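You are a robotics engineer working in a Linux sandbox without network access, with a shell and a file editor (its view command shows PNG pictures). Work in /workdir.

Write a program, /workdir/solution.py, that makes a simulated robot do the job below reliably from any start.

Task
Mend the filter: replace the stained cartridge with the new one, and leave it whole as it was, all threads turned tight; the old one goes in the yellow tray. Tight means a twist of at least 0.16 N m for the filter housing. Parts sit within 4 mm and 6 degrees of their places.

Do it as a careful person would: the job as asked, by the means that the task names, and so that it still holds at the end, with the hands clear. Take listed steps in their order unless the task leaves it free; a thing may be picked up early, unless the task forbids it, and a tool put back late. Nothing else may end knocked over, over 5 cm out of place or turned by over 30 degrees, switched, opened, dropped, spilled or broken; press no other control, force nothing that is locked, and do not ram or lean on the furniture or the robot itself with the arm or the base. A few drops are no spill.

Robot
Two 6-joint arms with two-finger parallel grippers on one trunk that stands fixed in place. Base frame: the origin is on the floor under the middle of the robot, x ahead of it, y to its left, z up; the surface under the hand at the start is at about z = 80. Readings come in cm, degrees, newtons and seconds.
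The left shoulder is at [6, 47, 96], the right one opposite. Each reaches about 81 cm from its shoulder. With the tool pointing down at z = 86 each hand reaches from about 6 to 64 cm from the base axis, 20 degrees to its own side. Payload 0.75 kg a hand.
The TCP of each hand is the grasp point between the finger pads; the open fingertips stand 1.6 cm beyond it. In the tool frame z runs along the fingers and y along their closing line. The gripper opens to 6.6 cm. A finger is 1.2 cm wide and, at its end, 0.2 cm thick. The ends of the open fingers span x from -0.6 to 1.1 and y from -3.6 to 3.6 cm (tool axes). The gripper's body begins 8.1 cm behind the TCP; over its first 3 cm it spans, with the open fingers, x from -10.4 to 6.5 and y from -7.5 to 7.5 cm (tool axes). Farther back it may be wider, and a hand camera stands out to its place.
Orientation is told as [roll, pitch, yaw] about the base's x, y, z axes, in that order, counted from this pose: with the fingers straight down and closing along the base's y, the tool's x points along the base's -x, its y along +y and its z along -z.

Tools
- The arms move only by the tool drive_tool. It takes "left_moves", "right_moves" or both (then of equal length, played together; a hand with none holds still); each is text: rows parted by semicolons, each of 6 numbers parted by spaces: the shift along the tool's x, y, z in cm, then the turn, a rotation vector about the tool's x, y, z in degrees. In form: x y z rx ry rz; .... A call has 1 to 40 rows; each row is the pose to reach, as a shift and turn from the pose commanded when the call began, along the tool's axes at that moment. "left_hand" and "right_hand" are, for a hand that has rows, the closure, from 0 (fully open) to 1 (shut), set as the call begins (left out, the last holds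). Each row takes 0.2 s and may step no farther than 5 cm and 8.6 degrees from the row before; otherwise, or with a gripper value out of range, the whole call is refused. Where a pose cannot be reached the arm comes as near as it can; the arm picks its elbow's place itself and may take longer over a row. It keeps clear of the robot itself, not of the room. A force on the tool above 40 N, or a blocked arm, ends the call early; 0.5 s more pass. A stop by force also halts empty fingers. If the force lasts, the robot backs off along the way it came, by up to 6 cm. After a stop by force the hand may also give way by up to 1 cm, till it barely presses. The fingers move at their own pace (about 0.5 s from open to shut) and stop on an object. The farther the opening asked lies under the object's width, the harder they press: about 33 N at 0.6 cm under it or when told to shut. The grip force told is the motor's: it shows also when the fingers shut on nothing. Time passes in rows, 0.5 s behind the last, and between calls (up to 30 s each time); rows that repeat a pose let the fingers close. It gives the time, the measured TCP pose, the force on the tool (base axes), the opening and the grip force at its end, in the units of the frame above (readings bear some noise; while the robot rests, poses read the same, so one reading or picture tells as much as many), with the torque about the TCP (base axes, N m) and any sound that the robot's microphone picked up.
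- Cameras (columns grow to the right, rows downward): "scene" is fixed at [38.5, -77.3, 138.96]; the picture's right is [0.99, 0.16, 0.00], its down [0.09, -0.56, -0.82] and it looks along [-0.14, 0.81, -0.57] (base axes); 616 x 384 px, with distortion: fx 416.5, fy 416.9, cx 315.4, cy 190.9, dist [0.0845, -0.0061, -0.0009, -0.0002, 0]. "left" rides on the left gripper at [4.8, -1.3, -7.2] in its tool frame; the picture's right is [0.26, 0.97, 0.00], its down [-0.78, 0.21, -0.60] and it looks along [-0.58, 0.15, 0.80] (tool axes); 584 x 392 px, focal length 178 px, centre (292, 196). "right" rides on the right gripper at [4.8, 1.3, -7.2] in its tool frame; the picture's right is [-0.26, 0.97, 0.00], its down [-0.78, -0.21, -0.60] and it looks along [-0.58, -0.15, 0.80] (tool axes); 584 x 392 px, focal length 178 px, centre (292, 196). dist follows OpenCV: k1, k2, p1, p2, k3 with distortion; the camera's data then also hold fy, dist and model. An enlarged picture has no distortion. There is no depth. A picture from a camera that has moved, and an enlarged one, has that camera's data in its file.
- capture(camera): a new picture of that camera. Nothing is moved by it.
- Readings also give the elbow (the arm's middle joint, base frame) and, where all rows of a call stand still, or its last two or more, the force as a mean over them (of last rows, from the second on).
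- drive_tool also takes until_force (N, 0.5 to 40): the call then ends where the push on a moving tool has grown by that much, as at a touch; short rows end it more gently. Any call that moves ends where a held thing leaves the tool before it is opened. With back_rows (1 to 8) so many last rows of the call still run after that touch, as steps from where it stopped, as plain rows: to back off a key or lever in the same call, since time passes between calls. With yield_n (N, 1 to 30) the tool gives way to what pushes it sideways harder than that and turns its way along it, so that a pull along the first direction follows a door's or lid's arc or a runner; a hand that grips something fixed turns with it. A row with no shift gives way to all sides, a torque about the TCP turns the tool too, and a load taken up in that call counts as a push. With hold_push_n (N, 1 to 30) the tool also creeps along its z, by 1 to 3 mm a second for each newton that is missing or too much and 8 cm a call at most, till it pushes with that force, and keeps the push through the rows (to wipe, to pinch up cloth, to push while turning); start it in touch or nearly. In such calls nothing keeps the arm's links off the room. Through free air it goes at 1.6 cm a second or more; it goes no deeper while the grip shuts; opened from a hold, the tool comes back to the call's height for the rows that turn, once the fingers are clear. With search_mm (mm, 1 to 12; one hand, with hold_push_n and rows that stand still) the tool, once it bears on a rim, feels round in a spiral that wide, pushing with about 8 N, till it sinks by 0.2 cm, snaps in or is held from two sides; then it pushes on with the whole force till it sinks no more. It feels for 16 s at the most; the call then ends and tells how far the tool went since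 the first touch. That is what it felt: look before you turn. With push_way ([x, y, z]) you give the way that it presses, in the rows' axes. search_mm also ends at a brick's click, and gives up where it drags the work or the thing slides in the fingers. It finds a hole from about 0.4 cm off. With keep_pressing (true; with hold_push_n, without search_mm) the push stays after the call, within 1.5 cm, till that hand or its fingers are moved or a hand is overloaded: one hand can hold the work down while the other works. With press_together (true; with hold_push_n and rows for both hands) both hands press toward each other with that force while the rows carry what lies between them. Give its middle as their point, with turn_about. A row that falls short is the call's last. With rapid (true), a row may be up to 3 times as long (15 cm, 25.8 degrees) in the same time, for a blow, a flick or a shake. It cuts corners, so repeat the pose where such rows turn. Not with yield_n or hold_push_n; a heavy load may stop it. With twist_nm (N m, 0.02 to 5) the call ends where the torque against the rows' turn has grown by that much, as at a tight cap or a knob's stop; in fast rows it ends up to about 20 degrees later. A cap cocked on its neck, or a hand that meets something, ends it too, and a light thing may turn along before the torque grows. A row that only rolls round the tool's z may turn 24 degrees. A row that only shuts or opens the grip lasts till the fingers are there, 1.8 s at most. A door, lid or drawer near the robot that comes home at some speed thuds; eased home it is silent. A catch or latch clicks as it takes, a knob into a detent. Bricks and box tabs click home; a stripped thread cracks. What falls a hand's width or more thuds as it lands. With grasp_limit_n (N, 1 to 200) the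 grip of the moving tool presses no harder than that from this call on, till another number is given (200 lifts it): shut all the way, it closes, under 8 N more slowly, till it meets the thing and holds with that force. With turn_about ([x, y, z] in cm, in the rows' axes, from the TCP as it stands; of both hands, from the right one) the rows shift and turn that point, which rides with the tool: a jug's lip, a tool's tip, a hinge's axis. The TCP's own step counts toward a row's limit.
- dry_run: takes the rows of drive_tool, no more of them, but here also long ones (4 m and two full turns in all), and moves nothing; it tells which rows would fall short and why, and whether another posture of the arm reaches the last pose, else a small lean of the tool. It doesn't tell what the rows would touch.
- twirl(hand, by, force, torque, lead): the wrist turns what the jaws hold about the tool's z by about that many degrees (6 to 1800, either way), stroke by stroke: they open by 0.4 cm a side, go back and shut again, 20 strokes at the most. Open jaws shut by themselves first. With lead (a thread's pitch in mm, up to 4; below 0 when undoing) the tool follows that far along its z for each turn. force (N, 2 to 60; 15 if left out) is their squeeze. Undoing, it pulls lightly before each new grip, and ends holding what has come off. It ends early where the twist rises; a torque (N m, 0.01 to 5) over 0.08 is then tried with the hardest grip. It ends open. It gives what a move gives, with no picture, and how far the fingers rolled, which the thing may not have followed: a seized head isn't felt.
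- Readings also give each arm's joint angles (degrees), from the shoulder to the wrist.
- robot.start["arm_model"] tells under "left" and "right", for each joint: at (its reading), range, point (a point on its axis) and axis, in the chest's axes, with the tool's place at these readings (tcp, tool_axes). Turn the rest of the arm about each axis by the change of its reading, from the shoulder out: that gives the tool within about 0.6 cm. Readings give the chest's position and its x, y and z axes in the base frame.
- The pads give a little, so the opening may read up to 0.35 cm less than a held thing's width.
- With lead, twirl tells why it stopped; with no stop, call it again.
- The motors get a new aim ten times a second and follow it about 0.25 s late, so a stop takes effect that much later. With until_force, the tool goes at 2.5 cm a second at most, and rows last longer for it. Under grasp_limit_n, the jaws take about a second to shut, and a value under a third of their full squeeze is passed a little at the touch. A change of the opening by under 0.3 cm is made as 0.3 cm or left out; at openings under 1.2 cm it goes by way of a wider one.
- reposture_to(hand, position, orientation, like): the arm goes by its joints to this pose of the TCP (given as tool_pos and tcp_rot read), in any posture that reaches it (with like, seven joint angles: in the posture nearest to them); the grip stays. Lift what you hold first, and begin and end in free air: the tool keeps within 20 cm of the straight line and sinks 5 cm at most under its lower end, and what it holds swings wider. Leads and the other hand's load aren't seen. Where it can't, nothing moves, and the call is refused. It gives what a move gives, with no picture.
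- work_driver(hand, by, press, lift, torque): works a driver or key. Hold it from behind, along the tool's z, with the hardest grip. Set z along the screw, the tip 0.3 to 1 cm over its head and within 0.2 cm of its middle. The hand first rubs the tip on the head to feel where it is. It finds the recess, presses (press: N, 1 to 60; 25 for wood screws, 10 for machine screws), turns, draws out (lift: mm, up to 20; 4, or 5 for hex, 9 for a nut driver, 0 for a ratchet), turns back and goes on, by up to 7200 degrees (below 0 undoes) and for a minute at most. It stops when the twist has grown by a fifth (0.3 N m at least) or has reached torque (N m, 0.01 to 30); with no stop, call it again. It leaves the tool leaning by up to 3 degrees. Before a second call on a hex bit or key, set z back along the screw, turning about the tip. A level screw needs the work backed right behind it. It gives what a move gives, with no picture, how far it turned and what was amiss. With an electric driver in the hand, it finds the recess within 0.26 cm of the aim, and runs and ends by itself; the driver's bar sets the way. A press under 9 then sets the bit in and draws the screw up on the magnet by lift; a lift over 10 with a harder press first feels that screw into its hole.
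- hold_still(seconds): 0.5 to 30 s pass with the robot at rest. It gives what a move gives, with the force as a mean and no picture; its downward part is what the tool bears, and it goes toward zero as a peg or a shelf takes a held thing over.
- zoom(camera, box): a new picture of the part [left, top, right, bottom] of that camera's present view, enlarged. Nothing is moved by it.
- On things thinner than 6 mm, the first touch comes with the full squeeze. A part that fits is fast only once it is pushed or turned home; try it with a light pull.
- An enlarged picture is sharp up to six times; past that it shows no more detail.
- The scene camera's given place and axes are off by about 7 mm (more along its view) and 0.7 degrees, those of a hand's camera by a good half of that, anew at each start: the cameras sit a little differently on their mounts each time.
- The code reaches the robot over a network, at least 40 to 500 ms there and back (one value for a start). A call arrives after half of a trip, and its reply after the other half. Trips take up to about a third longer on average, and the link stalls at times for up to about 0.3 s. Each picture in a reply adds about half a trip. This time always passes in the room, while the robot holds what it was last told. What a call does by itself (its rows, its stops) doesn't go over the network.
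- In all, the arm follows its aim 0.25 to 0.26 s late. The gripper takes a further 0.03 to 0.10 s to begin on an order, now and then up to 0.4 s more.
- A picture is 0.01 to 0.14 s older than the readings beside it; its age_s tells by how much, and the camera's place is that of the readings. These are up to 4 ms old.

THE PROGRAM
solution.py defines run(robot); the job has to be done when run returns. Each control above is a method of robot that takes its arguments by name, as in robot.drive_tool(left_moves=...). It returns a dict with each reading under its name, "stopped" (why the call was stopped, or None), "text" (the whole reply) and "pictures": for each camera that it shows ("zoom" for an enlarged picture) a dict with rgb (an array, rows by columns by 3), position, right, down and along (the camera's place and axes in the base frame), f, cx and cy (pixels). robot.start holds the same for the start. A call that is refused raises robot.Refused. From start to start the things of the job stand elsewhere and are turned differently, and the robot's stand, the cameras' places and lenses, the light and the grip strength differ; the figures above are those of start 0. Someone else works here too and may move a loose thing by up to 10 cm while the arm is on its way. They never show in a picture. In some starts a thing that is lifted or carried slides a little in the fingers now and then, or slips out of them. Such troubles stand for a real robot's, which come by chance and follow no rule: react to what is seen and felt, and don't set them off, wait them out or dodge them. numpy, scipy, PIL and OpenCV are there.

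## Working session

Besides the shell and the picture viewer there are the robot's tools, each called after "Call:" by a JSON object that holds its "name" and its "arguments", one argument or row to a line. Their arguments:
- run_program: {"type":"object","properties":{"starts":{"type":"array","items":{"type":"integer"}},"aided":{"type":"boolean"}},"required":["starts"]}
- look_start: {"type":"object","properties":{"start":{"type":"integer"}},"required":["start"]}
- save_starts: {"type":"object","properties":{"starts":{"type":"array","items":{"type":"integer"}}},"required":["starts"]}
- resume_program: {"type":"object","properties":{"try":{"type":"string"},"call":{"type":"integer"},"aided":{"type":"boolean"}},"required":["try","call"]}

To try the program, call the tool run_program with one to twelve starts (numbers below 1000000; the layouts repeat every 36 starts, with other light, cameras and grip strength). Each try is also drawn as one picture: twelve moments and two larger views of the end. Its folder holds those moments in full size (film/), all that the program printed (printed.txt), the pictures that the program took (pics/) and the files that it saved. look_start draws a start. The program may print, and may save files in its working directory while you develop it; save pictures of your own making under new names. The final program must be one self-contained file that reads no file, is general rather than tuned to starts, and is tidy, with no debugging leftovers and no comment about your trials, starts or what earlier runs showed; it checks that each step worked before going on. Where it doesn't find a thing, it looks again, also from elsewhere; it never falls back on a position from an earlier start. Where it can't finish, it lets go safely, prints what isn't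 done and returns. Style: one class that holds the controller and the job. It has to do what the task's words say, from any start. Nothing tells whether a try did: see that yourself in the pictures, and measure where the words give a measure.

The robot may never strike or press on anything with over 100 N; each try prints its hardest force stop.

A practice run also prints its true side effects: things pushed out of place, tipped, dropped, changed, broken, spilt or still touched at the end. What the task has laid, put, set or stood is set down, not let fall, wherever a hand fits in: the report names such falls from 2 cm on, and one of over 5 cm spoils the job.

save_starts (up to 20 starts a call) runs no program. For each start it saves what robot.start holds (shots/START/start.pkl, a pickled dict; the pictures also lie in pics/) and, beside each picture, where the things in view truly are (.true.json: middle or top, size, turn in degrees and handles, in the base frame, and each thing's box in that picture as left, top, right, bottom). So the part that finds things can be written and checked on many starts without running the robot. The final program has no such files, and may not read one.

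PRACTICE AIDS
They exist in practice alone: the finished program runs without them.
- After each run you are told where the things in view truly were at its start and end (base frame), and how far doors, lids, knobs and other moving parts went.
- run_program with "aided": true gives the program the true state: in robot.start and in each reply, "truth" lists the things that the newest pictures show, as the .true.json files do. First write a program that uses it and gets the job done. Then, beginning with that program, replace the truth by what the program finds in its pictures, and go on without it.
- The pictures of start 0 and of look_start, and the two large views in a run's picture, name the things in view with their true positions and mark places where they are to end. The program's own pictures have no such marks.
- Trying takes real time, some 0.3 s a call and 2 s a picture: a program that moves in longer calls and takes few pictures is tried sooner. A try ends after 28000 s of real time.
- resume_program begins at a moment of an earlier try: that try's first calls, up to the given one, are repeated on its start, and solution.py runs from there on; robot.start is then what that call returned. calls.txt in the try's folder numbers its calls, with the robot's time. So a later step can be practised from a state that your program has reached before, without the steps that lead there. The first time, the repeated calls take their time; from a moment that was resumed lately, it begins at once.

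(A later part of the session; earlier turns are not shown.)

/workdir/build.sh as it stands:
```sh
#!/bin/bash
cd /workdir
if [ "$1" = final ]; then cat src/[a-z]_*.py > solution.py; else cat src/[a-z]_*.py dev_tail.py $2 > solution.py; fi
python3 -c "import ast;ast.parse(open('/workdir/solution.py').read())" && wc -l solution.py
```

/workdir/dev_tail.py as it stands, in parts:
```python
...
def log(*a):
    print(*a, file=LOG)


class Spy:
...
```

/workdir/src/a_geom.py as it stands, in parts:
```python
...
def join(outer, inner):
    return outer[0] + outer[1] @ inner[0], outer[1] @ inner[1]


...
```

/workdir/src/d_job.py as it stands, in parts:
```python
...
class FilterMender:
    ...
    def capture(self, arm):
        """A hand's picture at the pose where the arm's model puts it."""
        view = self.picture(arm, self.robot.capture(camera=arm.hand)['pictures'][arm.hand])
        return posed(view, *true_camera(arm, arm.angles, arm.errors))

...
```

View /workdir/runs/018_start2/film.png

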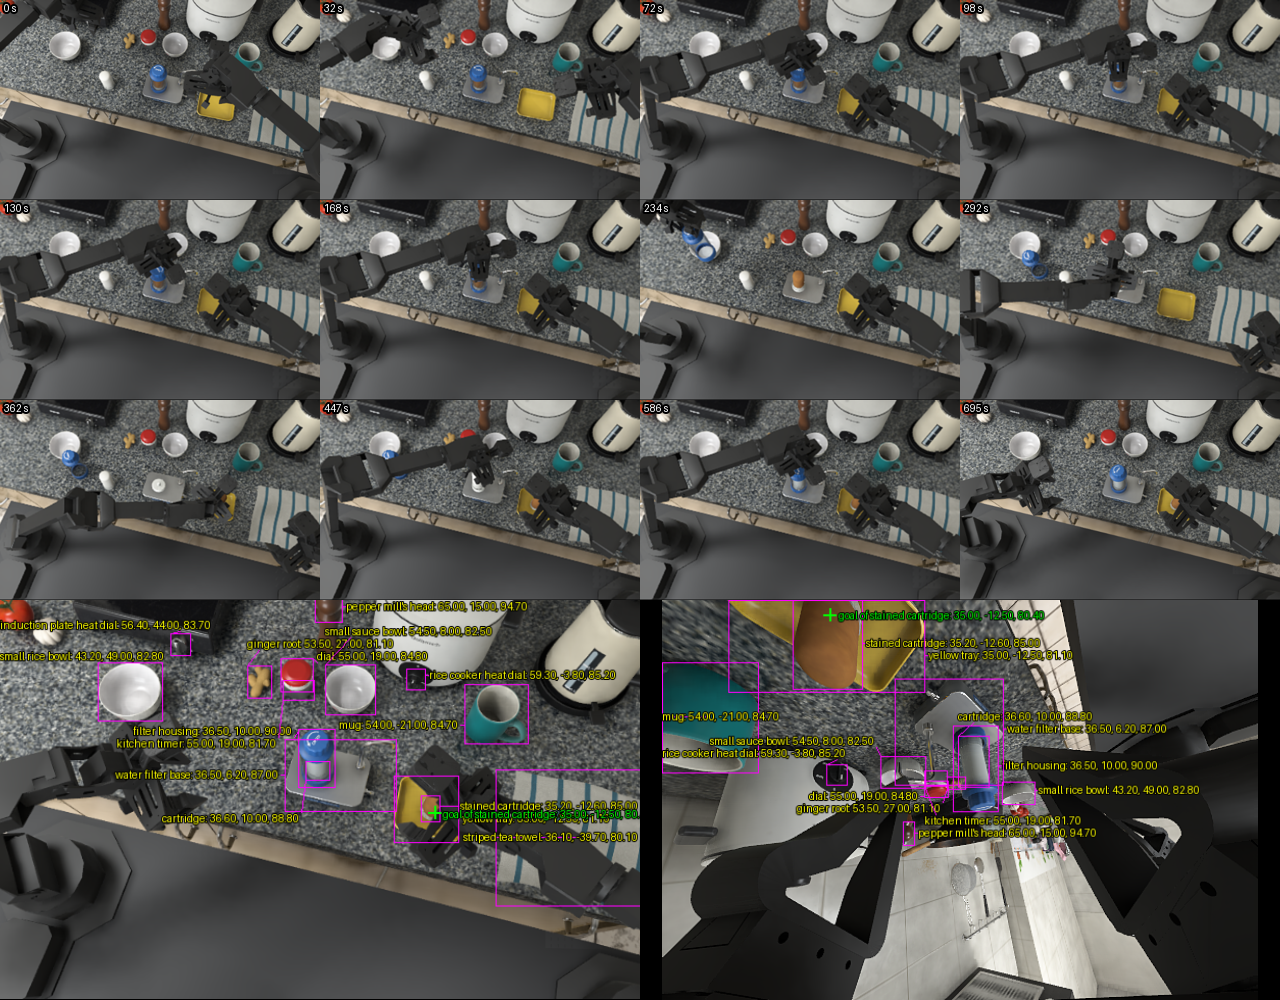

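```bash
cd /workdir && wc runs/018_start2/log.txt && grep -v "  fix " runs/018_start2/log.txt | cut -c1-190 | sed -n 9,130p
```

```text
  231  4598 23564 runs/018_start2/log.txt
[21 t42] m1 housing OK [36.04 10.   82.83] ax [-0.  0.] [0.59 0.55 0.   0.64 0.54 0.54 0.28 0.68 0.  ] T [36.5, 10.0] z83.0 yaw-90.0 tilt0
[24 t42] m2 new cartridge OK [32.94 29.58 80.13] ax [-0. -0.] [0.83 0.95 0.   0.91 0.63 0.   0.2  0.91 0.  ] T [33.5, 29.4] z80.0 yaw-17.0 tilt0
[24 t42] m3 tray OK [ 34.54 -12.21  80.  ] ax [-0. -0.] [0.62 0.   0.77 0.55 0.71 0.25 0.59 0.06 0.61] T [35.0, -12.5] z80.0 yaw-88.0 tilt0
== plate yaw -0.0 scene [-0.28 -0.27 -0.21]
   left 4 [ 0.57  0.08  0.71 -1.55 -0.1  -2.99  0.16  0.05  0.17  0.32 -0.06  0.06 -0.12  0.18  0.2   0.25 -0.36 -0.04 -0.09] cost 5.0
   right 4 [ 0.34  0.04 -0.59 -0.01  0.55 -4.41 -0.35  0.24 -0.3   0.33  0.23  0.03 -0.68  0.07 -0.16  0.06  0.51 -0.32 -0.23] cost 10.0
[25 t61]   go r [ 26.48  -7.82 101.57] [62. 35.] n 1 err [-0.08 -0.04 -0.27] 0.42 F [0.4, 0.3, -0.9]
[26 t64]   go l [ 35.94  10.26 100.9 ] [-51.  -0.] n 1 err [-0.1  -0.   -0.25] 0.27 F [-2.1, 3.3, -1.2]
[30 t64] m4 housing OK [35.95 10.26 83.01] ax [ 0. -0.] [0.8  1.   0.74] T [36.5, 10.0] z83.0 yaw-90.0 tilt0
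[31 t67]   go l [35.95 10.26 97.11] [-51.  -0.] n 1 err [-0.07  0.01 -0.3 ] 0.64 F [-0.8, 1.9, -0.7]
[31 t67] == knob left (0, 80)
[35 t72] m5 housing OK [35.94 10.25 83.  ] ax [ 0. -0.] [0.55 0.91 0.76] T [36.5, 10.0] z83.0 yaw-90.0 tilt0
[40 t78]   go l [35.94 10.25 96.8 ] [-131.   -0.] n 5 err [ 0.06 -0.1  -0.07] 0.23 F [3.2, -3.7, 0.6]
[41 t80]   jaws 1.0 4.03 32.9 moved [-0.1   0.07 -0.01] F [1.4, -0.4, 1.1] T [-0.02, 0.05, 0.08]
[44 t92]     dr l [35.94 10.25 96.8 ] err [-0.06 -0.01  0.04] [-0.07  0.06 -0.09] F [-2.1, 2.6, 0.6] T [-0.46, -0.48, -0.08] w 4.03
[45 t93]   jaws 0.0 6.59 0.1 moved [0.   0.09 0.02] F [-0.8, 1.1, 0.0] T [0.03, -0.03, 0.01]
[50 t102] m6 housing OK [35.94 10.24 83.16] ax [0. 0.] [0.54 0.92 0.75] T [36.5, 10.0] z83.2 yaw70.0 tilt0
[52 t105]   go l [35.94 10.24 96.96] [-131.   -0.] n 2 err [-0.03  0.06  0.06] 0.14 F [-0.4, -0.2, -0.5]
[53 t107]   jaws 1.0 4.03 32.7 moved [-0.01 -0.03 -0.  ] F [2.7, -2.2, 1.2] T [0.29, 0.41, 0.02]
[56 t120]     dr l [35.94 10.24 96.96] err [-0.08 -0.05  0.18] [ 0.06  0.03 -0.36] F [1.2, -1.0, 2.4] T [0.15, -0.03, -0.07] w 4.03
[57 t121]   jaws 0.0 6.59 0.0 moved [ 0.03 -0.07 -0.  ] F [2.0, -2.9, 0.2] T [0.09, 0.03, -0.03]
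[62 t130] m7 housing OK [35.94 10.24 83.28] ax [0. 0.] [0.54 0.9  0.75] T [36.5, 10.0] z83.3 yaw-131.0 tilt0
[64 t133]   go l [35.94 10.24 97.08] [-131.   -0.] n 2 err [ 0.04 -0.01 -0.02] 0.10 F [1.5, -3.3, 1.7]
[65 t134]   jaws 1.0 4.11 32.9 moved [-0.04  0.05  0.  ] F [2.8, -1.6, 1.1] T [0.43, 0.39, -0.02]
[68 t147]     dr l [35.94 10.24 97.08] err [-0.09 -0.06  0.11] [ 0.05  0.24 -0.06] F [0.3, 0.5, 3.9] T [-0.16, 0.04, 0.0] w 4.11
[69 t148]   jaws 0.0 6.59 0.0 moved [ 0.13 -0.04 -0.07] F [1.8, -1.7, 1.4] T [0.0, 0.0, 0.0]
[74 t157] m8 housing OK [35.94 10.24 83.41] ax [0. 0.] [0.53 0.94 0.75] T [36.5, 10.0] z83.4 yaw29.0 tilt0
[77 t161]   go l [35.94 10.24 97.21] [-131.   -0.] n 3 err [ 0.02  0.01 -0.16] 0.24 F [1.2, -1.4, -0.8]
[78 t163]   jaws 1.0 4.03 33.2 moved [0. 0. 0.] F [0.6, -2.6, -0.2] T [-0.01, -0.14, -0.01]
[81 t175]     dr l [35.94 10.24 97.21] err [-0.09 -0.03 -0.02] [-0.07  0.08 -0.26] F [3.8, -3.0, 3.1] T [0.34, 0.44, -0.11] w 4.03
[82 t176]   jaws 0.0 6.59 0.1 moved [-0.02 -0.03 -0.  ] F [1.2, -1.4, -0.2] T [-0.01, -0.08, 0.03]
[87 t185] m9 housing OK [35.93 10.25 83.55] ax [0. 0.] [0.55 0.88 0.81] T [36.5, 10.0] z83.6 yaw-171.0 tilt0
[88 t187]   go l [35.93 10.25 97.35] [-131.   -0.] n 1 err [-0.06  0.03 -0.1 ] 0.24 F [0.5, -0.8, 0.3]
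[89 t188]   jaws 1.0 4.03 32.4 moved [ 0.01 -0.02  0.01] F [2.8, -2.0, 0.5] T [0.27, 0.18, 0.05]
[92 t201]     dr l [35.93 10.25 97.35] err [-0.09 -0.05 -0.  ] [-0.03  0.2  -0.05] F [1.7, -1.4, 0.1] T [0.0, -0.01, 0.02] w 4.03
[93 t202]   jaws 0.0 6.59 0.1 moved [ 0.07 -0.02  0.02] F [2.8, -3.0, 1.4] T [0.02, 0.06, -0.02]
[94 t207] == choose housing left 0 [35. 42. 80.]
[96 t210]   go l [ 35.93  10.25 101.45] [-51.  -0.] n 2 err [-0.06  0.09  0.01] 0.46 F [-0.8, 1.6, -0.2]
[99 t210] m10 housing OK [35.94 10.24 83.61] ax [0.01 0.  ] [0.8  1.   0.77] T [36.5, 10.0] z83.6 yaw-11.0 tilt0
[100 t212]   go l [ 35.94  10.24 100.31] [-51.  -0.] n 1 err [-0.02 -0.11  0.1 ] 0.13 F [2.7, -1.2, 0.5]
[102 t215]   go l [35.94 10.24 97.41] [-51.  -0.] n 2 err [-0.1  -0.01 -0.07] 0.18 F [-0.2, 0.9, -0.7]
[103 t216]   jaws 1.0 4.03 32.6 moved [0.01 0.01 0.  ] F [0.0, -0.1, 0.4] T [0.0, -0.08, 0.03]
[105 t219]     dr l [35.85 10.23 98.35] err [ 0.06 -0.01 -0.16] [0.15 0.13 0.05] F [1.0, -3.2, 0.5] T [0.01, 0.04, 0.04] w 4.03
[113 t235]   go l [ 34.94  41.93 109.03] [-10.  -0.] n 2 err [-0.14 -0.01  0.28] 0.43 F [-0.1, -0.5, -1.1]
[116 t235] m11 housing OK [34.86 41.9  95.55] ax [-0.27  0.43] [0.99 0.89 0.44] T [35.3, 41.8] z95.5 yaw33.0 tilt1
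[118 t239]   go l [ 34.93  41.98 108.39] [-10.   0.] n 2 err [-0.06  0.03  0.03] 0.15 F [-0.7, 0.6, -2.5]
[119 t241]   go l [ 34.93  41.98 105.04] [-10.   0.] n 1 err [-0.02  0.03  0.11] 0.11 F [0.9, -0.6, -1.4]
[120 t243]   go l [ 34.93  41.98 101.69] [-10.   0.] n 1 err [-0.07 -0.01 -0.01] 0.23 F [2.2, 0.1, -1.9]
[122 t246]   go l [34.93 41.98 98.34] [-10.   0.] n 2 err [ 0.02  0.1  -0.06] 0.04 F [0.9, 0.3, -0.8]
[123 t248]   go l [34.93 41.98 94.99] [-10.   0.] n 1 err [ 0.03 -0.1   0.07] 0.23 F [0.1, -0.6, -1.7]
[126 t248] m12 housing OK [35.02 41.93 80.77] ax [ 0.53 -0.25] [0.89 0.88 0.42] T [35.6, 41.7] z80.7 yaw35.0 tilt1
[143 t269]   go l [34.92 42.   95.41] [-10.   1.] n 17 err [0.05 0.03 0.05] 0.19 F [0.0, 1.0, -1.4]
[144 t270]     dr l [34.97 42.03 95.14] err [-0.04 -0.05 -0.02] [-0.09  0.11  0.08] F [-1.2, 0.4, -2.3] T [0.02, -0.06, -0.01] w 4.0
[145 t272]     dr l [34.97 42.03 94.82] err [-0.05 -0.   -0.07] [-0.    0.1   0.06] F [-0.1, -0.1, -2.0] T [0.01, -0.02, 0.01] w 4.0
[146 t273]     dr l [34.97 42.03 94.5 ] err [-0.03  0.03 -0.01] [ 0.09  0.09 -0.05] F [-0.3, 0.0, -2.2] T [0.02, -0.01, 0.0] w 4.0
[147 t274]     dr l [34.97 42.03 94.18] err [ 0.01 -0.04  0.07] [-0.01  0.1   0.04] F [-0.9, 0.4, -2.4] T [-0.01, -0.07, -0.02] w 4.0
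[148 t276]     dr l [34.97 42.03 93.86] err [ 0.16 -0.01  0.38] [-0.2  -0.58  0.11] F [0.4, -0.3, 5.2] T [-0.01, 0.12, 0.0] w 4.0
[150 t278]   jaws 0.0 6.59 0.0 moved [0.01 0.03 0.01] F [0.6, -0.2, -1.4] T [-0.02, 0.06, 0.0]
[151 t280]   go l [35.  42.  97.9] [-10.  -0.] n 1 err [ 0.01 -0.05  0.31] 0.57 F [-0.7, 0.5, 0.5]
[154 t280] m13 housing OK [35.21 42.02 80.04] ax [0. 0.] [0.91 0.92 0.44] T [35.7, 41.8] z80.0 yaw35.0 tilt0
[154 t280] == choose stained cartridge left 40 [ 34.54 -12.21  80.4 ]
[155 t284]   go r [ 21.6  -27.98 101.57] [51. 35.] n 1 err [ 0.01 -0.13  0.35] 0.59 F [-0.2, -0.4, 0.2]
[156 t285]   go l [ 35.05  41.95 101.  ] [-10.   1.] n 1 err [-0.08  0.03  0.13] 0.12 F [-1.9, -0.5, -0.8]
[157 t290]   go l [ 35.48  10.26 101.  ] [-1. 40.] n 1 err [-0.06  0.02 -0.2 ] 0.51 F [-0.7, -0.9, -0.1]
[158 t292]   go l [35.48 10.26 97.14] [-1. 40.] n 1 err [-0.07  0.01 -0.04] 0.34 F [-1.1, 0.6, -0.8]
[162 t292] m14 stained cartridge OK [35.99 10.29 84.17] ax [-0. -0.] [0.   0.94 0.84] T [36.5, 10.0] z84.2 yaw-90.0 tilt0
[163 t294]   go l [35.54 10.29 95.91] [-1. 40.] n 1 err [-0.07 -0.05 -0.09] 0.30 F [-0.2, 2.1, -0.5]
[166 t299]   go l [35.54 10.29 90.71] [-1. 40.] n 3 err [-0.    0.04 -0.14] 0.17 F [1.4, 0.1, -0.8]
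[167 t300]   jaws 1.0 4.0 33.1 moved [ 0.   -0.    0.01] F [1.2, -0.9, 0.0] T [0.02, -0.03, -0.05]
[169 t303]     dr l [35.54 10.33 91.58] err [-0.01 -0.06 -0.43] [ 0.3   0.31 -0.01] F [1.5, -2.5, -1.9] T [0.05, 0.0, 0.0] w 4.0
[177 t318]   go l [ 34.19 -11.93 101.71] [-34.  40.] n 2 err [-0.01 -0.11 -0.07] 0.31 F [1.0, -2.9, -0.8]
[180 t318] m15 stained cartridge OK [ 34.53 -12.22  95.18] ax [0.02 0.56] [0.3  0.67 0.52] T [35.1, -12.5] z95.3 yaw-124.0 tilt0
[180 t318] m16 tray OK [ 34.43 -12.28  80.  ] ax [-0.  0.] [0.11 0.82 0.43] T [35.0, -12.5] z80.0 yaw-88.0 tilt0
[185 t325]   go l [ 34.1  -12.14 101.04] [-34.  40.] n 5 err [ 0.04 -0.05 -0.15] 0.17 F [1.2, -4.4, -0.6]
[187 t329]   go l [ 34.1  -12.14  97.79] [-34.  40.] n 2 err [ 0.01 -0.11  0.05] 0.25 F [-0.1, 0.0, -1.5]
[191 t334]   go l [ 34.1  -12.14  94.54] [-34.  40.] n 4 err [-0.02  0.03  0.31] 0.38 F [-2.4, 6.8, -2.0]
[193 t338]   go l [ 34.1  -12.14  91.29] [-34.  40.] n 2 err [-0.02  0.01 -0.24] 0.17 F [-0.5, -0.2, -0.9]
[195 t341]   go l [ 34.1  -12.14  88.04] [-34.  40.] n 2 err [-0.06 -0.07 -0.14] 0.15 F [0.9, -3.3, -1.6]
[198 t341] m17 stained cartridge OK [ 34.48 -12.3   81.52] ax [-0.5  -0.59] [0.21 0.42 0.62] T [35.0, -12.7] z81.5 yaw-124.0 tilt0
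[215 t362]   go l [ 34.09 -12.12  88.  ] [-34.  40.] n 17 err [ 0.04 -0.06  0.14] 0.25 F [0.9, 0.3, -1.7]
[216 t363]     dr l [ 34.14 -12.18  87.82] err [ 0.03  0.06 -0.06] [0.18 0.01 0.22] F [-0.7, 0.5, -0.9] T [0.05, -0.02, 0.08] w 4.0
[217 t365]     dr l [ 34.14 -12.18  87.5 ] err [ 0.03  0.01 -0.23] [ 0.32 -0.06  0.04] F [-0.3, 1.0, -1.8] T [0.0, -0.01, 0.05] w 4.0
[218 t366]     dr l [ 34.14 -12.18  87.18] err [-0.05  0.03 -0.25] [0.09 0.18 0.07] F [0.1, -2.4, -2.8] T [0.04, -0.04, 0.05] w 4.0
[219 t367]     dr l [ 34.14 -12.18  86.86] err [-0.01  0.05  0.07] [0.22 0.1  0.2 ] F [-1.0, 2.0, -0.8] T [0.0, -0.03, -0.04] w 4.0
[220 t369]     dr l [ 34.14 -12.18  86.54] err [ 0.09 -0.04  0.34] [-0.27 -0.3  -0.02] F [0.6, 0.1, -1.5] T [-0.02, 0.04, -0.01] w 4.0
[222 t371]   jaws 0.0 6.59 0.1 moved [-0.   -0.03  0.03] F [-1.2, 0.2, -0.2] T [0.02, 0.01, 0.07]
[223 t373]   go l [ 34.06 -12.03  93.34] [-34.  40.] n 1 err [-0.05 -0.2   0.48] 0.44 F [0.1, 0.2, 0.1]
[226 t373] m18 stained cartridge OK [ 34.62 -12.31  80.39] ax [-0. -0.] [0.05 0.49 0.62] T [35.2, -12.6] z80.4 yaw-120.0 tilt0
[226 t373] == choose new cartridge left 0 [35.93 10.25 84.2 ]
[227 t376]   go l [ 34.02 -12.26 101.53] [-34.  40.] n 1 err [0.1  0.07 0.65] 0.40 F [-0.7, 2.2, -0.8]
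[229 t382]   go l [ 23.05  26.07 101.57] [-51.  35.] n 2 err [ 0.07 -0.01  1.06] 1.96 F [0.5, 0.6, -0.8]
[230 t386]   go r [ 26.48  -7.83 101.57] [62. 35.] n 1 err [-0.18 -0.08 -0.16] 0.27 F [-0.7, -1.5, -0.4]
[231 t390]   go l [ 32.94  29.58 101.  ] [-83.  -0.] n 1 err [-0.01  0.26  0.12] 0.47 F [-0.9, -0.1, -1.6]
[234 t394]   go l [32.94 29.58 93.23] [-83.  -0.] n 3 err [ 0.07 -0.01  0.07] 0.36 F [0.7, -1.3, -1.4]
[239 t394] m19 new cartridge OK [32.98 29.6  80.03] ax [-0. -0.] [0.91 1.   0.75] T [33.5, 29.4] z80.0 yaw-17.0 tilt0
[240 t397]   go l [32.98 29.6  91.93] [-83.  -0.] n 1 err [ 0.03 -0.02  0.1 ] 0.28 F [1.6, -0.6, -1.0]
[243 t402]   go l [32.98 29.6  86.73] [-83.  -0.] n 3 err [ 0.02 -0.09  0.12] 0.35 F [-0.1, 0.2, -0.3]
[244 t403]   jaws 1.0 4.0 32.8 moved [0.04 0.02 0.02] F [1.0, 0.0, 0.4] T [-0.04, -0.04, -0.02]
[246 t406]     dr l [33.16 29.46 87.88] err [ 0.09 -0.05  0.47] [-0.45 -0.72 -0.04] F [-1.0, 1.9, -2.0] T [0.0, -0.03, 0.01] w 4.0
[247 t408]   go l [ 33.25  29.41 102.16] [-83.   1.] n 1 err [-0.03  0.23  0.41] 0.87 F [-1.0, 0.5, -2.5]
[248 t412]   go l [ 36.16  10.23 102.16] [-51.   0.] n 1 err [-0.03 -0.04 -0.32] 0.43 F [0.2, 0.3, -2.2]
[251 t412] m20 new cartridge OK [36.13 10.31 95.01] ax [ 0.52 -0.3 ] [0.84 0.8  0.96] T [36.7, 10.0] z95.0 yaw15.0 tilt0
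[251 t412] m21 boss OK [35.94 10.28 83.  ] ax [0. 0.] [0.82 0.66 0.19] T [36.5, 6.2] z80.0 yaw-90.0 tilt0
[256 t419]   go l [ 35.86  10.21 101.46] [-51.   1.] n 5 err [-0.01 -0.05  0.05] 0.16 F [0.0, 0.0, -1.5]
[257 t420]   go l [35.86 10.21 99.41] [-51.   1.] n 1 err [ 0.04 -0.09 -0.18] 0.21 F [-0.1, -0.8, -2.0]
[258 t422]   go l [35.86 10.21 97.36] [-51.   1.] n 1 err [-0.02  0.06 -0.04] 0.23 F [-0.3, 1.1, -1.5]
[259 t424]   go l [35.86 10.21 95.31] [-51.   1.] n 1 err [ 0.09 -0.08 -0.07] 0.24 F [1.7, -3.0, -1.1]
[261 t427]   go l [35.86 10.21 93.26] [-51.   1.] n 2 err [ 0.02 -0.1  -0.04] 0.28 F [0.3, 0.1, -2.3]
[264 t427] m22 new cartridge OK [35.99 10.2  86.35] ax [-0.83 -0.07] [0.74 0.71 0.48] T [36.5, 9.9] z86.3 yaw13.0 tilt1
[279 t445]   go l [35.92 10.25 93.27] [-51.   0.] n 15 err [-0.04  0.03  0.03] 0.27 F [-1.6, 1.4, -2.1]
[280 t447]     dr l [35.88 10.28 92.91] err [-0.01  0.03 -0.09] [ 0.07  0.07 -0.02] F [-0.2, 0.2, -2.2] T [0.02, 0.03, -0.01] w 4.0
[281 t448]     dr l [35.88 10.28 92.52] err [-0.02 -0.   -0.18] [ 0.21  0.07 -0.03] F [-1.2, 1.4, -1.3] T [-0.02, -0.01, -0.05] w 4.0
[282 t449]     dr l [35.88 10.28 92.13] err [ 0.01 -0.03 -0.02] [-0.08 -0.06 -0.06] F [-0.1, 0.9, -2.8] T [-0.14, -0.18, 0.0] w 4.0
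[283 t451]     dr l [35.88 10.28 91.75] err [ 0.07 -0.14 -0.14] [-0.08  0.09 -0.07] F [0.5, -1.8, -1.2] T [-0.02, 0.03, 0.03] w 4.0
[284 t452]     dr l [35.88 10.28 91.36] err [ 0.03 -0.04 -0.11] [-0.09 -0.05 -0.09] F [-0.2, -0.4, -2.1] T [0.05, 0.05, -0.06] w 4.0
[285 t454]     dr l [35.88 10.28 90.97] err [ 0.01 -0.02  0.15] [-0.09 -0.04 -0.1 ] F [-1.6, 0.9, -1.2] T [-0.04, -0.04, 0.01] w 4.0
[286 t455]     dr l [35.88 10.28 90.58] err [ 0.05 -0.04  0.53] [-0.16 -0.11 -0.1 ] F [-1.2, 2.5, 4.1] T [0.13, 0.0, 0.03] w 4.0
[287 t456]     dr l [35.88 10.28 90.2 ] err [ 0.12 -0.13  0.88] [-0.54 -0.45 -0.02] F [-0.6, 1.2, 8.0] T [0.06, 0.15, -0.07] w 4.0
[289 t458]   jaws 0.0 6.59 0.2 moved [ 0.03 -0.06 -0.  ] F [0.2, -0.7, -0.3] T [-0.02, -0.05, 0.0]
[290 t460]   go l [35.94 10.28 97.3 ] [-51.  -0.] n 1 err [0.02 0.   0.47] 0.57 F [-0.7, 1.6, -0.3]
[294 t460] m23 new cartridge OK [36.03 10.26 84.21] ax [ 0. -0.] [0.54 0.75 0.63] T [36.6, 10.0] z84.2 yaw13.0 tilt0
[294 t460] == choose housing left 0 [35.94 10.28 83.6 ]
```

```bash
cd /workdir && grep -v "  fix " runs/018_start2/log.txt | cut -c1-190 | sed -n 131,230p
```

```text
[295 t463]   go l [ 35.95  10.31 101.  ] [-51.   1.] n 1 err [ 0.07 -0.11  0.27] 0.73 F [0.5, -1.4, 0.1]
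[296 t468]   go l [ 35.21  42.02 101.  ] [-10.  -0.] n 1 err [-0.06 -0.04  0.41] 1.07 F [0.3, 1.0, 0.2]
[297 t469]   go l [35.21 42.02 97.94] [-10.  -0.] n 1 err [-0.04 -0.01  0.2 ] 0.28 F [1.2, 0.2, -0.4]
[300 t469] m24 housing OK [35.22 42.02 80.  ] ax [0. 0.] [0.91 0.89 0.85] T [35.7, 41.8] z80.0 yaw35.0 tilt0
[301 t472]   go l [35.22 42.02 96.7 ] [-10.  -0.] n 1 err [ 0.07 -0.02  0.09] 0.29 F [1.5, -0.7, -0.5]
[303 t475]   go l [35.22 42.02 93.8 ] [-10.  -0.] n 2 err [-0.05  0.03 -0.06] 0.16 F [-0.2, -0.7, -1.2]
[304 t476]   jaws 1.0 4.0 32.9 moved [-0.04 -0.04  0.03] F [-0.3, 0.4, 0.4] T [0.03, -0.03, 0.03]
[306 t479]     dr l [35.16 42.   94.78] err [0.06 0.01 0.33] [-0.03 -0.5  -0.04] F [0.8, -0.3, -0.6] T [-0.01, 0.04, -0.01] w 4.0
[307 t481]   go l [ 35.22  42.01 109.07] [-10.   0.] n 1 err [-0.03  0.    0.04] 0.13 F [0.1, 0.3, -2.9]
[310 t488]   go l [ 35.88  10.31 109.08] [-51.  -0.] n 3 err [-0.09  0.02  0.11] 0.23 F [-3.6, 4.2, -4.2]
[313 t488] m25 housing OK [35.75 10.35 95.42] ax [ 0.48 -0.02] [0.81 0.97 0.58] T [36.3, 10.1] z95.5 yaw-6.0 tilt0
[313 t488] m26 new cartridge OK [36.03 10.26 84.23] ax [ 0. -0.] [0.42 0.21 0.61] T [36.6, 10.0] z84.2 yaw13.0 tilt0
[317 t494]   go l [ 35.97  10.32 108.38] [-51.  -0.] n 4 err [ 0.05 -0.02 -0.01] 0.13 F [0.2, -2.3, -0.3]
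[318 t496]   go l [ 35.97  10.32 105.93] [-51.  -0.] n 1 err [ 0.03 -0.    0.01] 0.09 F [0.4, 0.1, -1.5]
[320 t499]   go l [ 35.97  10.32 103.48] [-51.  -0.] n 2 err [-0.04 -0.03  0.09] 0.10 F [0.7, -0.1, -1.8]
[323 t503]   go l [ 35.97  10.32 101.03] [-51.  -0.] n 3 err [-0.03  0.04  0.05] 0.09 F [-0.4, 0.9, -1.7]
[325 t506]   go l [35.97 10.32 98.58] [-51.  -0.] n 2 err [-0.02 -0.03  0.05] 0.15 F [-0.1, -0.1, -1.2]
[328 t506] m27 housing OK [36.04 10.24 84.86] ax [-0.    0.16] [0.84 0.93 0.79] T [36.6, 10.0] z84.9 yaw-6.0 tilt0
[335 t516]   go l [35.95 10.27 98.57] [-51.  -0.] n 7 err [-0.01  0.04  0.05] 0.12 F [-1.0, 2.2, -2.1]
[336 t517]     dr l [35.94 10.32 98.3 ] err [-0.02  0.03  0.03] [ 0.14 -0.01 -0.01] F [-0.5, 0.5, -1.4] T [0.0, 0.02, 0.01] w 4.0
[337 t518]     dr l [35.94 10.32 97.98] err [-0.02  0.08  0.05] [ 0.21  0.06 -0.02] F [-1.6, 2.6, -1.0] T [0.02, 0.03, 0.01] w 4.0
[338 t520]     dr l [35.94 10.32 97.66] err [ 0.01 -0.05 -0.18] [0.   0.14 0.05] F [1.3, -1.8, -1.0] T [0.04, 0.0, -0.03] w 4.0
[339 t521]     dr l [35.94 10.32 97.34] err [-0.04 -0.02  0.03] [ 0.07  0.07 -0.06] F [2.4, -3.1, 1.8] T [0.27, 0.18, -0.03] w 4.0
[340 t522]     dr l [35.94 10.32 97.02] err [-0.05 -0.02  0.35] [-0.15 -0.13 -0.07] F [-0.4, -0.1, -0.9] T [0.14, -0.1, 0.03] w 4.0
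[342 t524]   jaws 0.0 6.59 0.1 moved [ 0.07 -0.12  0.03] F [2.5, -2.0, 0.1] T [0.02, -0.02, -0.01]
[343 t526]   go l [ 36.03  10.26 101.5 ] [-51.  -0.] n 1 err [ 0.09 -0.06  0.35] 0.68 F [2.1, -2.6, 0.4]
[346 t526] m28 housing OK [35.91 10.3  83.59] ax [0. 0.] [0.81 0.99 0.77] T [36.5, 10.0] z83.6 yaw-6.0 tilt0
[347 t529]   go l [ 35.91  10.3  101.49] [-51.  -0.] n 1 err [-0.03  0.13 -0.1 ] 0.35 F [0.2, -0.1, -0.7]
[350 t529] m29 housing OK [35.91 10.3  83.59] ax [0. 0.] [0.81 1.   0.78] T [36.5, 10.0] z83.6 yaw-6.0 tilt0
[351 t531]   go l [35.91 10.3  97.69] [-51.  -0.] n 1 err [-0.07 -0.09  0.12] 0.18 F [-0.4, 0.2, -0.2]
[351 t531] == knob left (0, 80)
[355 t536] m30 housing OK [35.91 10.3  83.58] ax [0. 0.] [0.68 0.97 0.82] T [36.5, 10.0] z83.6 yaw-6.0 tilt0
[357 t540]   go l [35.91 10.3  97.38] [29. -0.] n 2 err [-0.07  0.05  0.06] 0.10 F [0.2, -0.3, -1.2]
[358 t541]   jaws 1.0 4.07 32.7 moved [ 0.07 -0.09  0.01] F [-0.7, 0.6, 0.7] T [-0.1, -0.16, 0.02]
[361 t556]     dr l [35.91 10.3  97.08] err [-0.05 -0.06  0.21] [-0.36  0.16  0.22] F [1.3, -2.6, 1.0] T [0.27, 0.37, 0.04] w 4.07
[362 t557]   jaws 0.0 6.59 0.1 moved [0.08 0.01 0.  ] F [1.3, -0.5, -0.1] T [0.0, 0.04, -0.01]
[367 t566] m31 housing OK [35.94 10.28 83.44] ax [0. 0.] [0.67 0.9  0.84] T [36.5, 10.0] z83.5 yaw-166.0 tilt0
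[369 t569]   go l [35.94 10.28 97.24] [29. -0.] n 2 err [ 0.09 -0.01  0.09] 0.26 F [-0.7, 0.5, -0.8]
[370 t571]   jaws 1.0 4.0 32.4 moved [-0.04  0.01  0.01] F [1.1, -0.2, -0.3] T [-0.13, 0.04, 0.04]
[373 t586]     dr l [35.94 10.28 96.94] err [-0.12 -0.06  0.26] [-0.33  0.02  0.1 ] F [0.3, -0.8, 2.7] T [0.29, 0.39, 0.03] w 4.0
[374 t587]   jaws 0.0 6.59 0.0 moved [ 0.12 -0.06 -0.01] F [1.0, -1.4, 0.3] T [-0.02, 0.03, 0.01]
[379 t596] m32 housing OK [35.94 10.28 83.32] ax [0.01 0.  ] [0.69 0.89 0.74] T [36.5, 10.0] z83.4 yaw34.0 tilt0
[380 t598]   go l [35.94 10.28 97.12] [29. -0.] n 1 err [0.01 0.05 0.08] 0.31 F [0.4, -0.1, 0.0]
[381 t600]   jaws 1.0 4.07 32.9 moved [-0.02 -0.02  0.01] F [1.7, -2.1, 1.6] T [0.32, 0.18, -0.05]
  !! STOP 382 stopped in row 11 (left hand): the torque grew by the amount asked; the commanded pose is now the measured one
[383 t603]   jaws 0.0 6.59 0.1 moved [-0.02 -0.02 -0.  ] F [0.8, 0.3, 0.1] T [0.04, -0.01, -0.05]
[386 t603] m33 housing OK [35.94 10.27 83.31] ax [0.01 0.01] [0.72 0.95 0.8 ] T [36.5, 10.0] z83.4 yaw27.0 tilt0
[387 t605]   jaws 0.0 6.59 0.1 moved [-0.    0.02 -0.04] F [-0.3, -0.2, 0.2] T [0.05, 0.02, -0.06]
[391 t606] m34 housing OK [35.94 10.27 83.32] ax [0.01 0.01] [0.7  0.87 0.77] T [36.5, 10.0] z83.4 yaw27.0 tilt0
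[399 t617]   go l [35.94 10.27 97.12] [29. -0.] n 8 err [-0.07 -0.02  0.21] 0.16 F [0.5, -0.4, -0.7]
[400 t618]   jaws 1.0 4.11 32.6 moved [-0.   -0.02  0.01] F [-0.4, 0.0, -0.2] T [0.16, 0.03, 0.03]
[403 t633]     dr l [35.94 10.27 96.82] err [0.01 0.03 0.37] [-0.22  0.18  0.41] F [-0.6, -1.7, 1.8] T [0.33, 0.31, 0.07] w 4.11
[404 t634]   jaws 0.0 6.59 0.0 moved [ 0.03 -0.07  0.03] F [1.3, -0.4, 0.0] T [0.05, 0.03, -0.02]
[409 t643] m35 housing OK [35.94 10.28 83.18] ax [0.01 0.01] [0.64 0.9  0.8 ] T [36.5, 10.0] z83.2 yaw-133.0 tilt0
[412 t648]   go l [35.94 10.28 96.98] [29. -0.] n 3 err [-0.03 -0.09 -0.06] 0.08 F [0.8, -0.9, -0.9]
[413 t649]   jaws 1.0 4.0 33.0 moved [-0.01  0.01  0.01] F [-1.2, 1.8, 0.0] T [-0.45, -0.25, 0.0]
[416 t664]     dr l [35.94 10.28 96.68] err [-0.04 -0.01  0.12] [-0.3   0.24  0.28] F [3.0, -3.8, 0.9] T [0.54, 0.47, 0.08] w 4.0
[417 t665]   jaws 0.0 6.59 0.0 moved [0.07 0.02 0.  ] F [0.9, -0.9, -0.4] T [-0.01, -0.03, 0.0]
[422 t674] m36 housing OK [35.93 10.28 83.06] ax [0.01 0.01] [0.64 0.93 0.79] T [36.5, 10.0] z83.1 yaw67.0 tilt0
[424 t677]   go l [35.93 10.28 96.86] [29. -0.] n 2 err [ 0.06 -0.03  0.07] 0.24 F [0.4, -2.3, -0.4]
[425 t679]   jaws 1.0 4.07 33.2 moved [-0.1   0.01  0.01] F [1.7, -2.4, 0.9] T [0.13, 0.12, 0.02]
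  !! STOP 427 stopped in row 13 (left hand): the torque grew by the amount asked; the commanded pose is now the measured one
[428 t689]   jaws 0.0 6.59 0.0 moved [ 0.01 -0.03 -0.  ] F [1.2, -0.3, 0.5] T [0.1, 0.0, -0.06]
[431 t689] m37 housing OK [35.93 10.27 83.  ] ax [0.01 0.01] [0.77 0.95 0.76] T [36.5, 10.0] z83.0 yaw-21.0 tilt0
[432 t692]   go l [ 35.91  10.28 101.7 ] [-60.   0.] n 1 err [-0.04  0.11  0.5 ] 0.86 F [-1.6, 1.5, -0.7]
[433 t695]   go l [ 23.04  26.09 101.57] [-51.  35.] n 1 err [-0.32 -0.1   0.64] 1.92 F [0.8, 1.0, 0.8]
cpu 37.894427294 calls 433 clock 695.2
```

```bash
cd /workdir && cat > x_tight.py <<'E'

def run(robot):
    r = Spy(robot)
    def show(tag, o):
        ts = [o['left_ft_torque'][2]] + [r.hold_still(seconds=0.5)['left_ft_torque'][2] for _ in range(5)]
        r.capture(camera='right')
        h, b = r.truth['filter housing'], r.truth['water filter base']
        log(tag, 'j7', r.last['left_joint angles'][6], 'T %.3f +- %.3f' % (np.mean(ts), np.std(ts)), 'hous', h['yaw'], h['foot_top_z'], 'base', b['yaw'], b['centre'], o['text'].split('\n')[-1][:80] if 'ound' in o['text'] else '')
    o = r.drive_tool(left_moves='; '.join(f'0 0 0 0 0 {a}' for a in range(5, 61, 5)))
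    show(60, o)
    a = 60
    for step in [3]*22 + [5]*8:
        a += step
        o = r.drive_tool(left_moves=f'0 0 0 0 0 {step/2}; 0 0 0 0 0 {step}; 0 0 0 0 0 {step}')
        show(a, o)
E
./build.sh dev x_tight.py; sed -n 420,430p runs/018_start2/calls.txt
```

```text
1238 solution.py
420 674.1 s zoom
421 674.2 s capture
422 674.7 s zoom
423 676.2 s drive_tool
424 677.4 s drive_tool
425 678.8 s drive_tool
426 683.8 s drive_tool
427 688.1 s drive_tool
428 689.1 s drive_tool
429 689.2 s zoom
430 689.2 s capture
```

Call:
{"name": "resume_program", "arguments": {
  "try": "018_start2",
  "call": 425,
  "aided": true
}}

```text
start 2: the program ran to its end; ended at 885 s after 217 calls; force stops 0; side effects: wf housing is still touched; picture: runs/019_start2/film.png
truly, at the start (base frame, cm): cartridge middle [33.5, 29.4, 84.6], turned -17.0 degrees; filter housing middle [36.5, 10.0, 90.0], turned -90.0 degrees; stained cartridge middle [36.5, 10.0, 88.8], turned -90.0 degrees; scrap top [35.0, -12.5, 80.4], turned -88.0 degrees; yellow tray middle [35.0, -12.5, 81.1], turned -88.0 degrees; small rice bowl middle [43.2, 49.0, 82.8], turned -100.0 degrees; induction plate heat dial middle [56.4, 44.0, 83.7], turned to 210.0 degrees (shut 210.0, open 0.0); ginger root middle [53.5, 27.0, 81.1], turned -10.0 degrees; water filter base middle [36.5, 6.2, 87.0], turned -90.0 degrees; dial middle [55.0, 19.0, 84.8], turned to 0.0 degrees (shut 0.0, open 355.0); kitchen timer middle [55.0, 19.0, 81.7], turned -100.0 degrees; pepper mill's head middle [65.0, 15.0, 94.7], turned to 0.0 degrees (shut 0.0, open 360.0); mug middle [54.0, -21.0, 84.7], turned -120.0 degrees; pepper mill middle [65.0, 15.0, 86.1], turned -90.0 degrees; rice cooker heat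 dial middle [59.3, -3.8, 85.2], turned to 210.0 degrees (shut 210.0, open 0.0); small sauce bowl middle [54.5, 8.0, 82.5], turned -120.0 degrees
truly, at the end (base frame, cm): cartridge middle [37.0, 10.1, 88.8], turned 1.0 degrees; filter housing middle [36.9, 10.1, 90.1], turned -33.0 degrees; stained cartridge middle [35.2, -12.6, 85.0], turned -120.0 degrees; scrap top [35.0, -12.5, 80.4], turned -88.0 degrees; water filter base middle [36.1, 6.3, 87.1], turned -102.0 degrees; dial middle [55.0, 19.0, 84.8], turned to 0.0 degrees (shut 0.0, open 355.0); small sauce bowl middle [54.5, 8.0, 82.5], turned -120.0 degrees; yellow tray middle [35.0, -12.5, 81.1], turned -88.0 degrees; kitchen timer middle [55.0, 19.0, 81.7], turned -100.0 degrees; ginger root middle [53.5, 27.0, 81.1], turned -10.0 degrees; pepper mill's head middle [65.0, 15.0, 94.7], turned to 0.0 degrees (shut 0.0, open 360.0); rice cooker heat dial middle [59.3, -3.8, 85.2], turned to 210.0 degrees (shut 210.0, open 0.0); pepper mill middle [65.0, 15.0, 86.1], turned -90.0 degrees; mug middle [54.0, -21.0, 84.7], turned -120.0 degrees; rice cooker lid middle [72.3, -5.2, 101.5], turned -96.0 degrees; rice cooker middle [72.3, -5.2, 89.5], turned -96.0 degrees
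truly, parts that move: induction plate heat dial turns from 210 (shut) to 0 (open) degrees: 210 at the start, 210 to 210 on the way, 210 at the end; dial turns from 0 (shut) to 355 (open) degrees: 0 at the start, 0 to 0 on the way, 0 at the end; pepper mill's head turns from 0 (shut) to 360 (open) degrees: 0 at the start, 0 to 0 on the way, 0 at the end; rice cooker heat dial turns from 210 (shut) to 0 (open) degrees: 210 at the start, 210 to 210 on the way, 210 at the end; kettle switch turns from 0 (shut) to 14 (open) degrees: 0 at the start, 0 to 0 on the way, 0 at the end; kettle lid turns from 0 (shut) to 82 (open) degrees: -0 at the start, -0 to -0 on the way, -0 at the end
```

```bash
cd /workdir && cat runs/019_start2/log.txt | cut -c1-170
```

```text
60 j7 23.0 T 0.083 +- 0.018 hous 7.0 [83.1, 97.1] base -90.0 [36.5, 6.2, 87.0] 
63 j7 19.9 T 0.122 +- 0.017 hous 4.0 [83.1, 97.1] base -90.0 [36.5, 6.2, 87.0] 
66 j7 17.5 T 0.150 +- 0.020 hous 2.0 [83.0, 97.1] base -90.0 [36.5, 6.2, 87.0] 
69 j7 14.0 T 0.187 +- 0.022 hous -1.0 [83.0, 97.0] base -90.0 [36.5, 6.2, 87.0] 
72 j7 11.2 T 0.218 +- 0.021 hous -4.0 [83.0, 97.0] base -90.0 [36.5, 6.2, 87.0] 
75 j7 8.6 T 0.255 +- 0.017 hous -7.0 [83.0, 97.0] base -90.0 [36.5, 6.2, 87.0] 
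78 j7 5.6 T 0.268 +- 0.016 hous -10.0 [83.0, 97.0] base -90.0 [36.5, 6.2, 87.0] 
81 j7 2.6 T 0.318 +- 0.036 hous -13.0 [83.0, 97.0] base -90.0 [36.5, 6.2, 87.0] 
84 j7 -0.2 T 0.338 +- 0.025 hous -15.0 [83.0, 97.0] base -90.0 [36.5, 6.2, 87.0] 
87 j7 -3.3 T 0.332 +- 0.020 hous -18.0 [83.0, 97.0] base -90.0 [36.5, 6.2, 87.0] 
90 j7 -6.6 T 0.375 +- 0.010 hous -21.0 [83.0, 97.0] base -90.0 [36.5, 6.2, 87.0] 
93 j7 -9.3 T 0.387 +- 0.026 hous -21.0 [83.0, 97.0] base -90.0 [36.5, 6.2, 87.0] 
96 j7 -12.4 T 0.545 +- 0.075 hous -21.0 [83.0, 97.0] base -90.0 [36.5, 6.2, 87.0] 
99 j7 -14.7 T 0.775 +- 0.021 hous -21.0 [83.0, 97.0] base -90.0 [36.5, 6.2, 87.0] 
102 j7 -17.2 T 0.978 +- 0.031 hous -22.0 [83.0, 97.0] base -90.0 [36.5, 6.2, 87.0] 
105 j7 -20.1 T 0.867 +- 0.022 hous -24.0 [83.0, 97.0] base -93.0 [36.3, 6.3, 87.0] 
108 j7 -23.4 T 0.815 +- 0.022 hous -26.0 [83.0, 97.0] base -95.0 [36.2, 6.3, 87.0] 
111 j7 -26.3 T 0.937 +- 0.034 hous -27.0 [83.0, 97.0] base -96.0 [36.2, 6.3, 87.0] 
114 j7 -29.5 T 0.848 +- 0.025 hous -29.0 [83.0, 97.0] base -98.0 [36.1, 6.4, 87.0] 
117 j7 -32.1 T 0.910 +- 0.029 hous -30.0 [83.0, 97.0] base -99.0 [36.1, 6.4, 87.0] 
120 j7 -35.5 T 0.863 +- 0.021 hous -30.0 [83.0, 97.0] base -99.0 [36.1, 6.4, 87.0] 
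123 j7 -39.3 T 0.468 +- 0.016 hous -30.0 [83.0, 97.0] base -99.0 [36.1, 6.4, 87.0] 
126 j7 -42.2 T 0.507 +- 0.024 hous -30.0 [83.0, 97.0] base -99.0 [36.1, 6.4, 87.0] 
131 j7 -47.1 T 0.590 +- 0.034 hous -31.0 [83.0, 97.0] base -100.0 [36.1, 6.4, 87.0] 
136 j7 -51.9 T 0.705 +- 0.028 hous -32.0 [83.0, 97.0] base -101.0 [36.2, 6.4, 87.0] 
141 j7 -57.4 T 0.518 +- 0.104 hous -32.0 [83.0, 97.0] base -101.0 [36.2, 6.3, 87.0] 
146 j7 -62.8 T 0.125 +- 0.017 hous -33.0 [83.0, 97.0] base -102.0 [36.2, 6.3, 87.0] 
151 j7 -67.6 T 0.325 +- 0.021 hous -33.0 [83.0, 97.0] base -102.0 [36.2, 6.3, 87.0] 
156 j7 -72.4 T 0.440 +- 0.036 hous -33.0 [83.0, 97.0] base -102.0 [36.2, 6.3, 87.0] 
161 j7 -78.0 T 0.028 +- 0.036 hous -33.0 [83.0, 97.0] base -102.0 [36.2, 6.3, 87.0] 
166 j7 -82.8 T 0.118 +- 0.033 hous -33.0 [83.0, 97.1] base -102.0 [36.1, 6.3, 87.1] 
```

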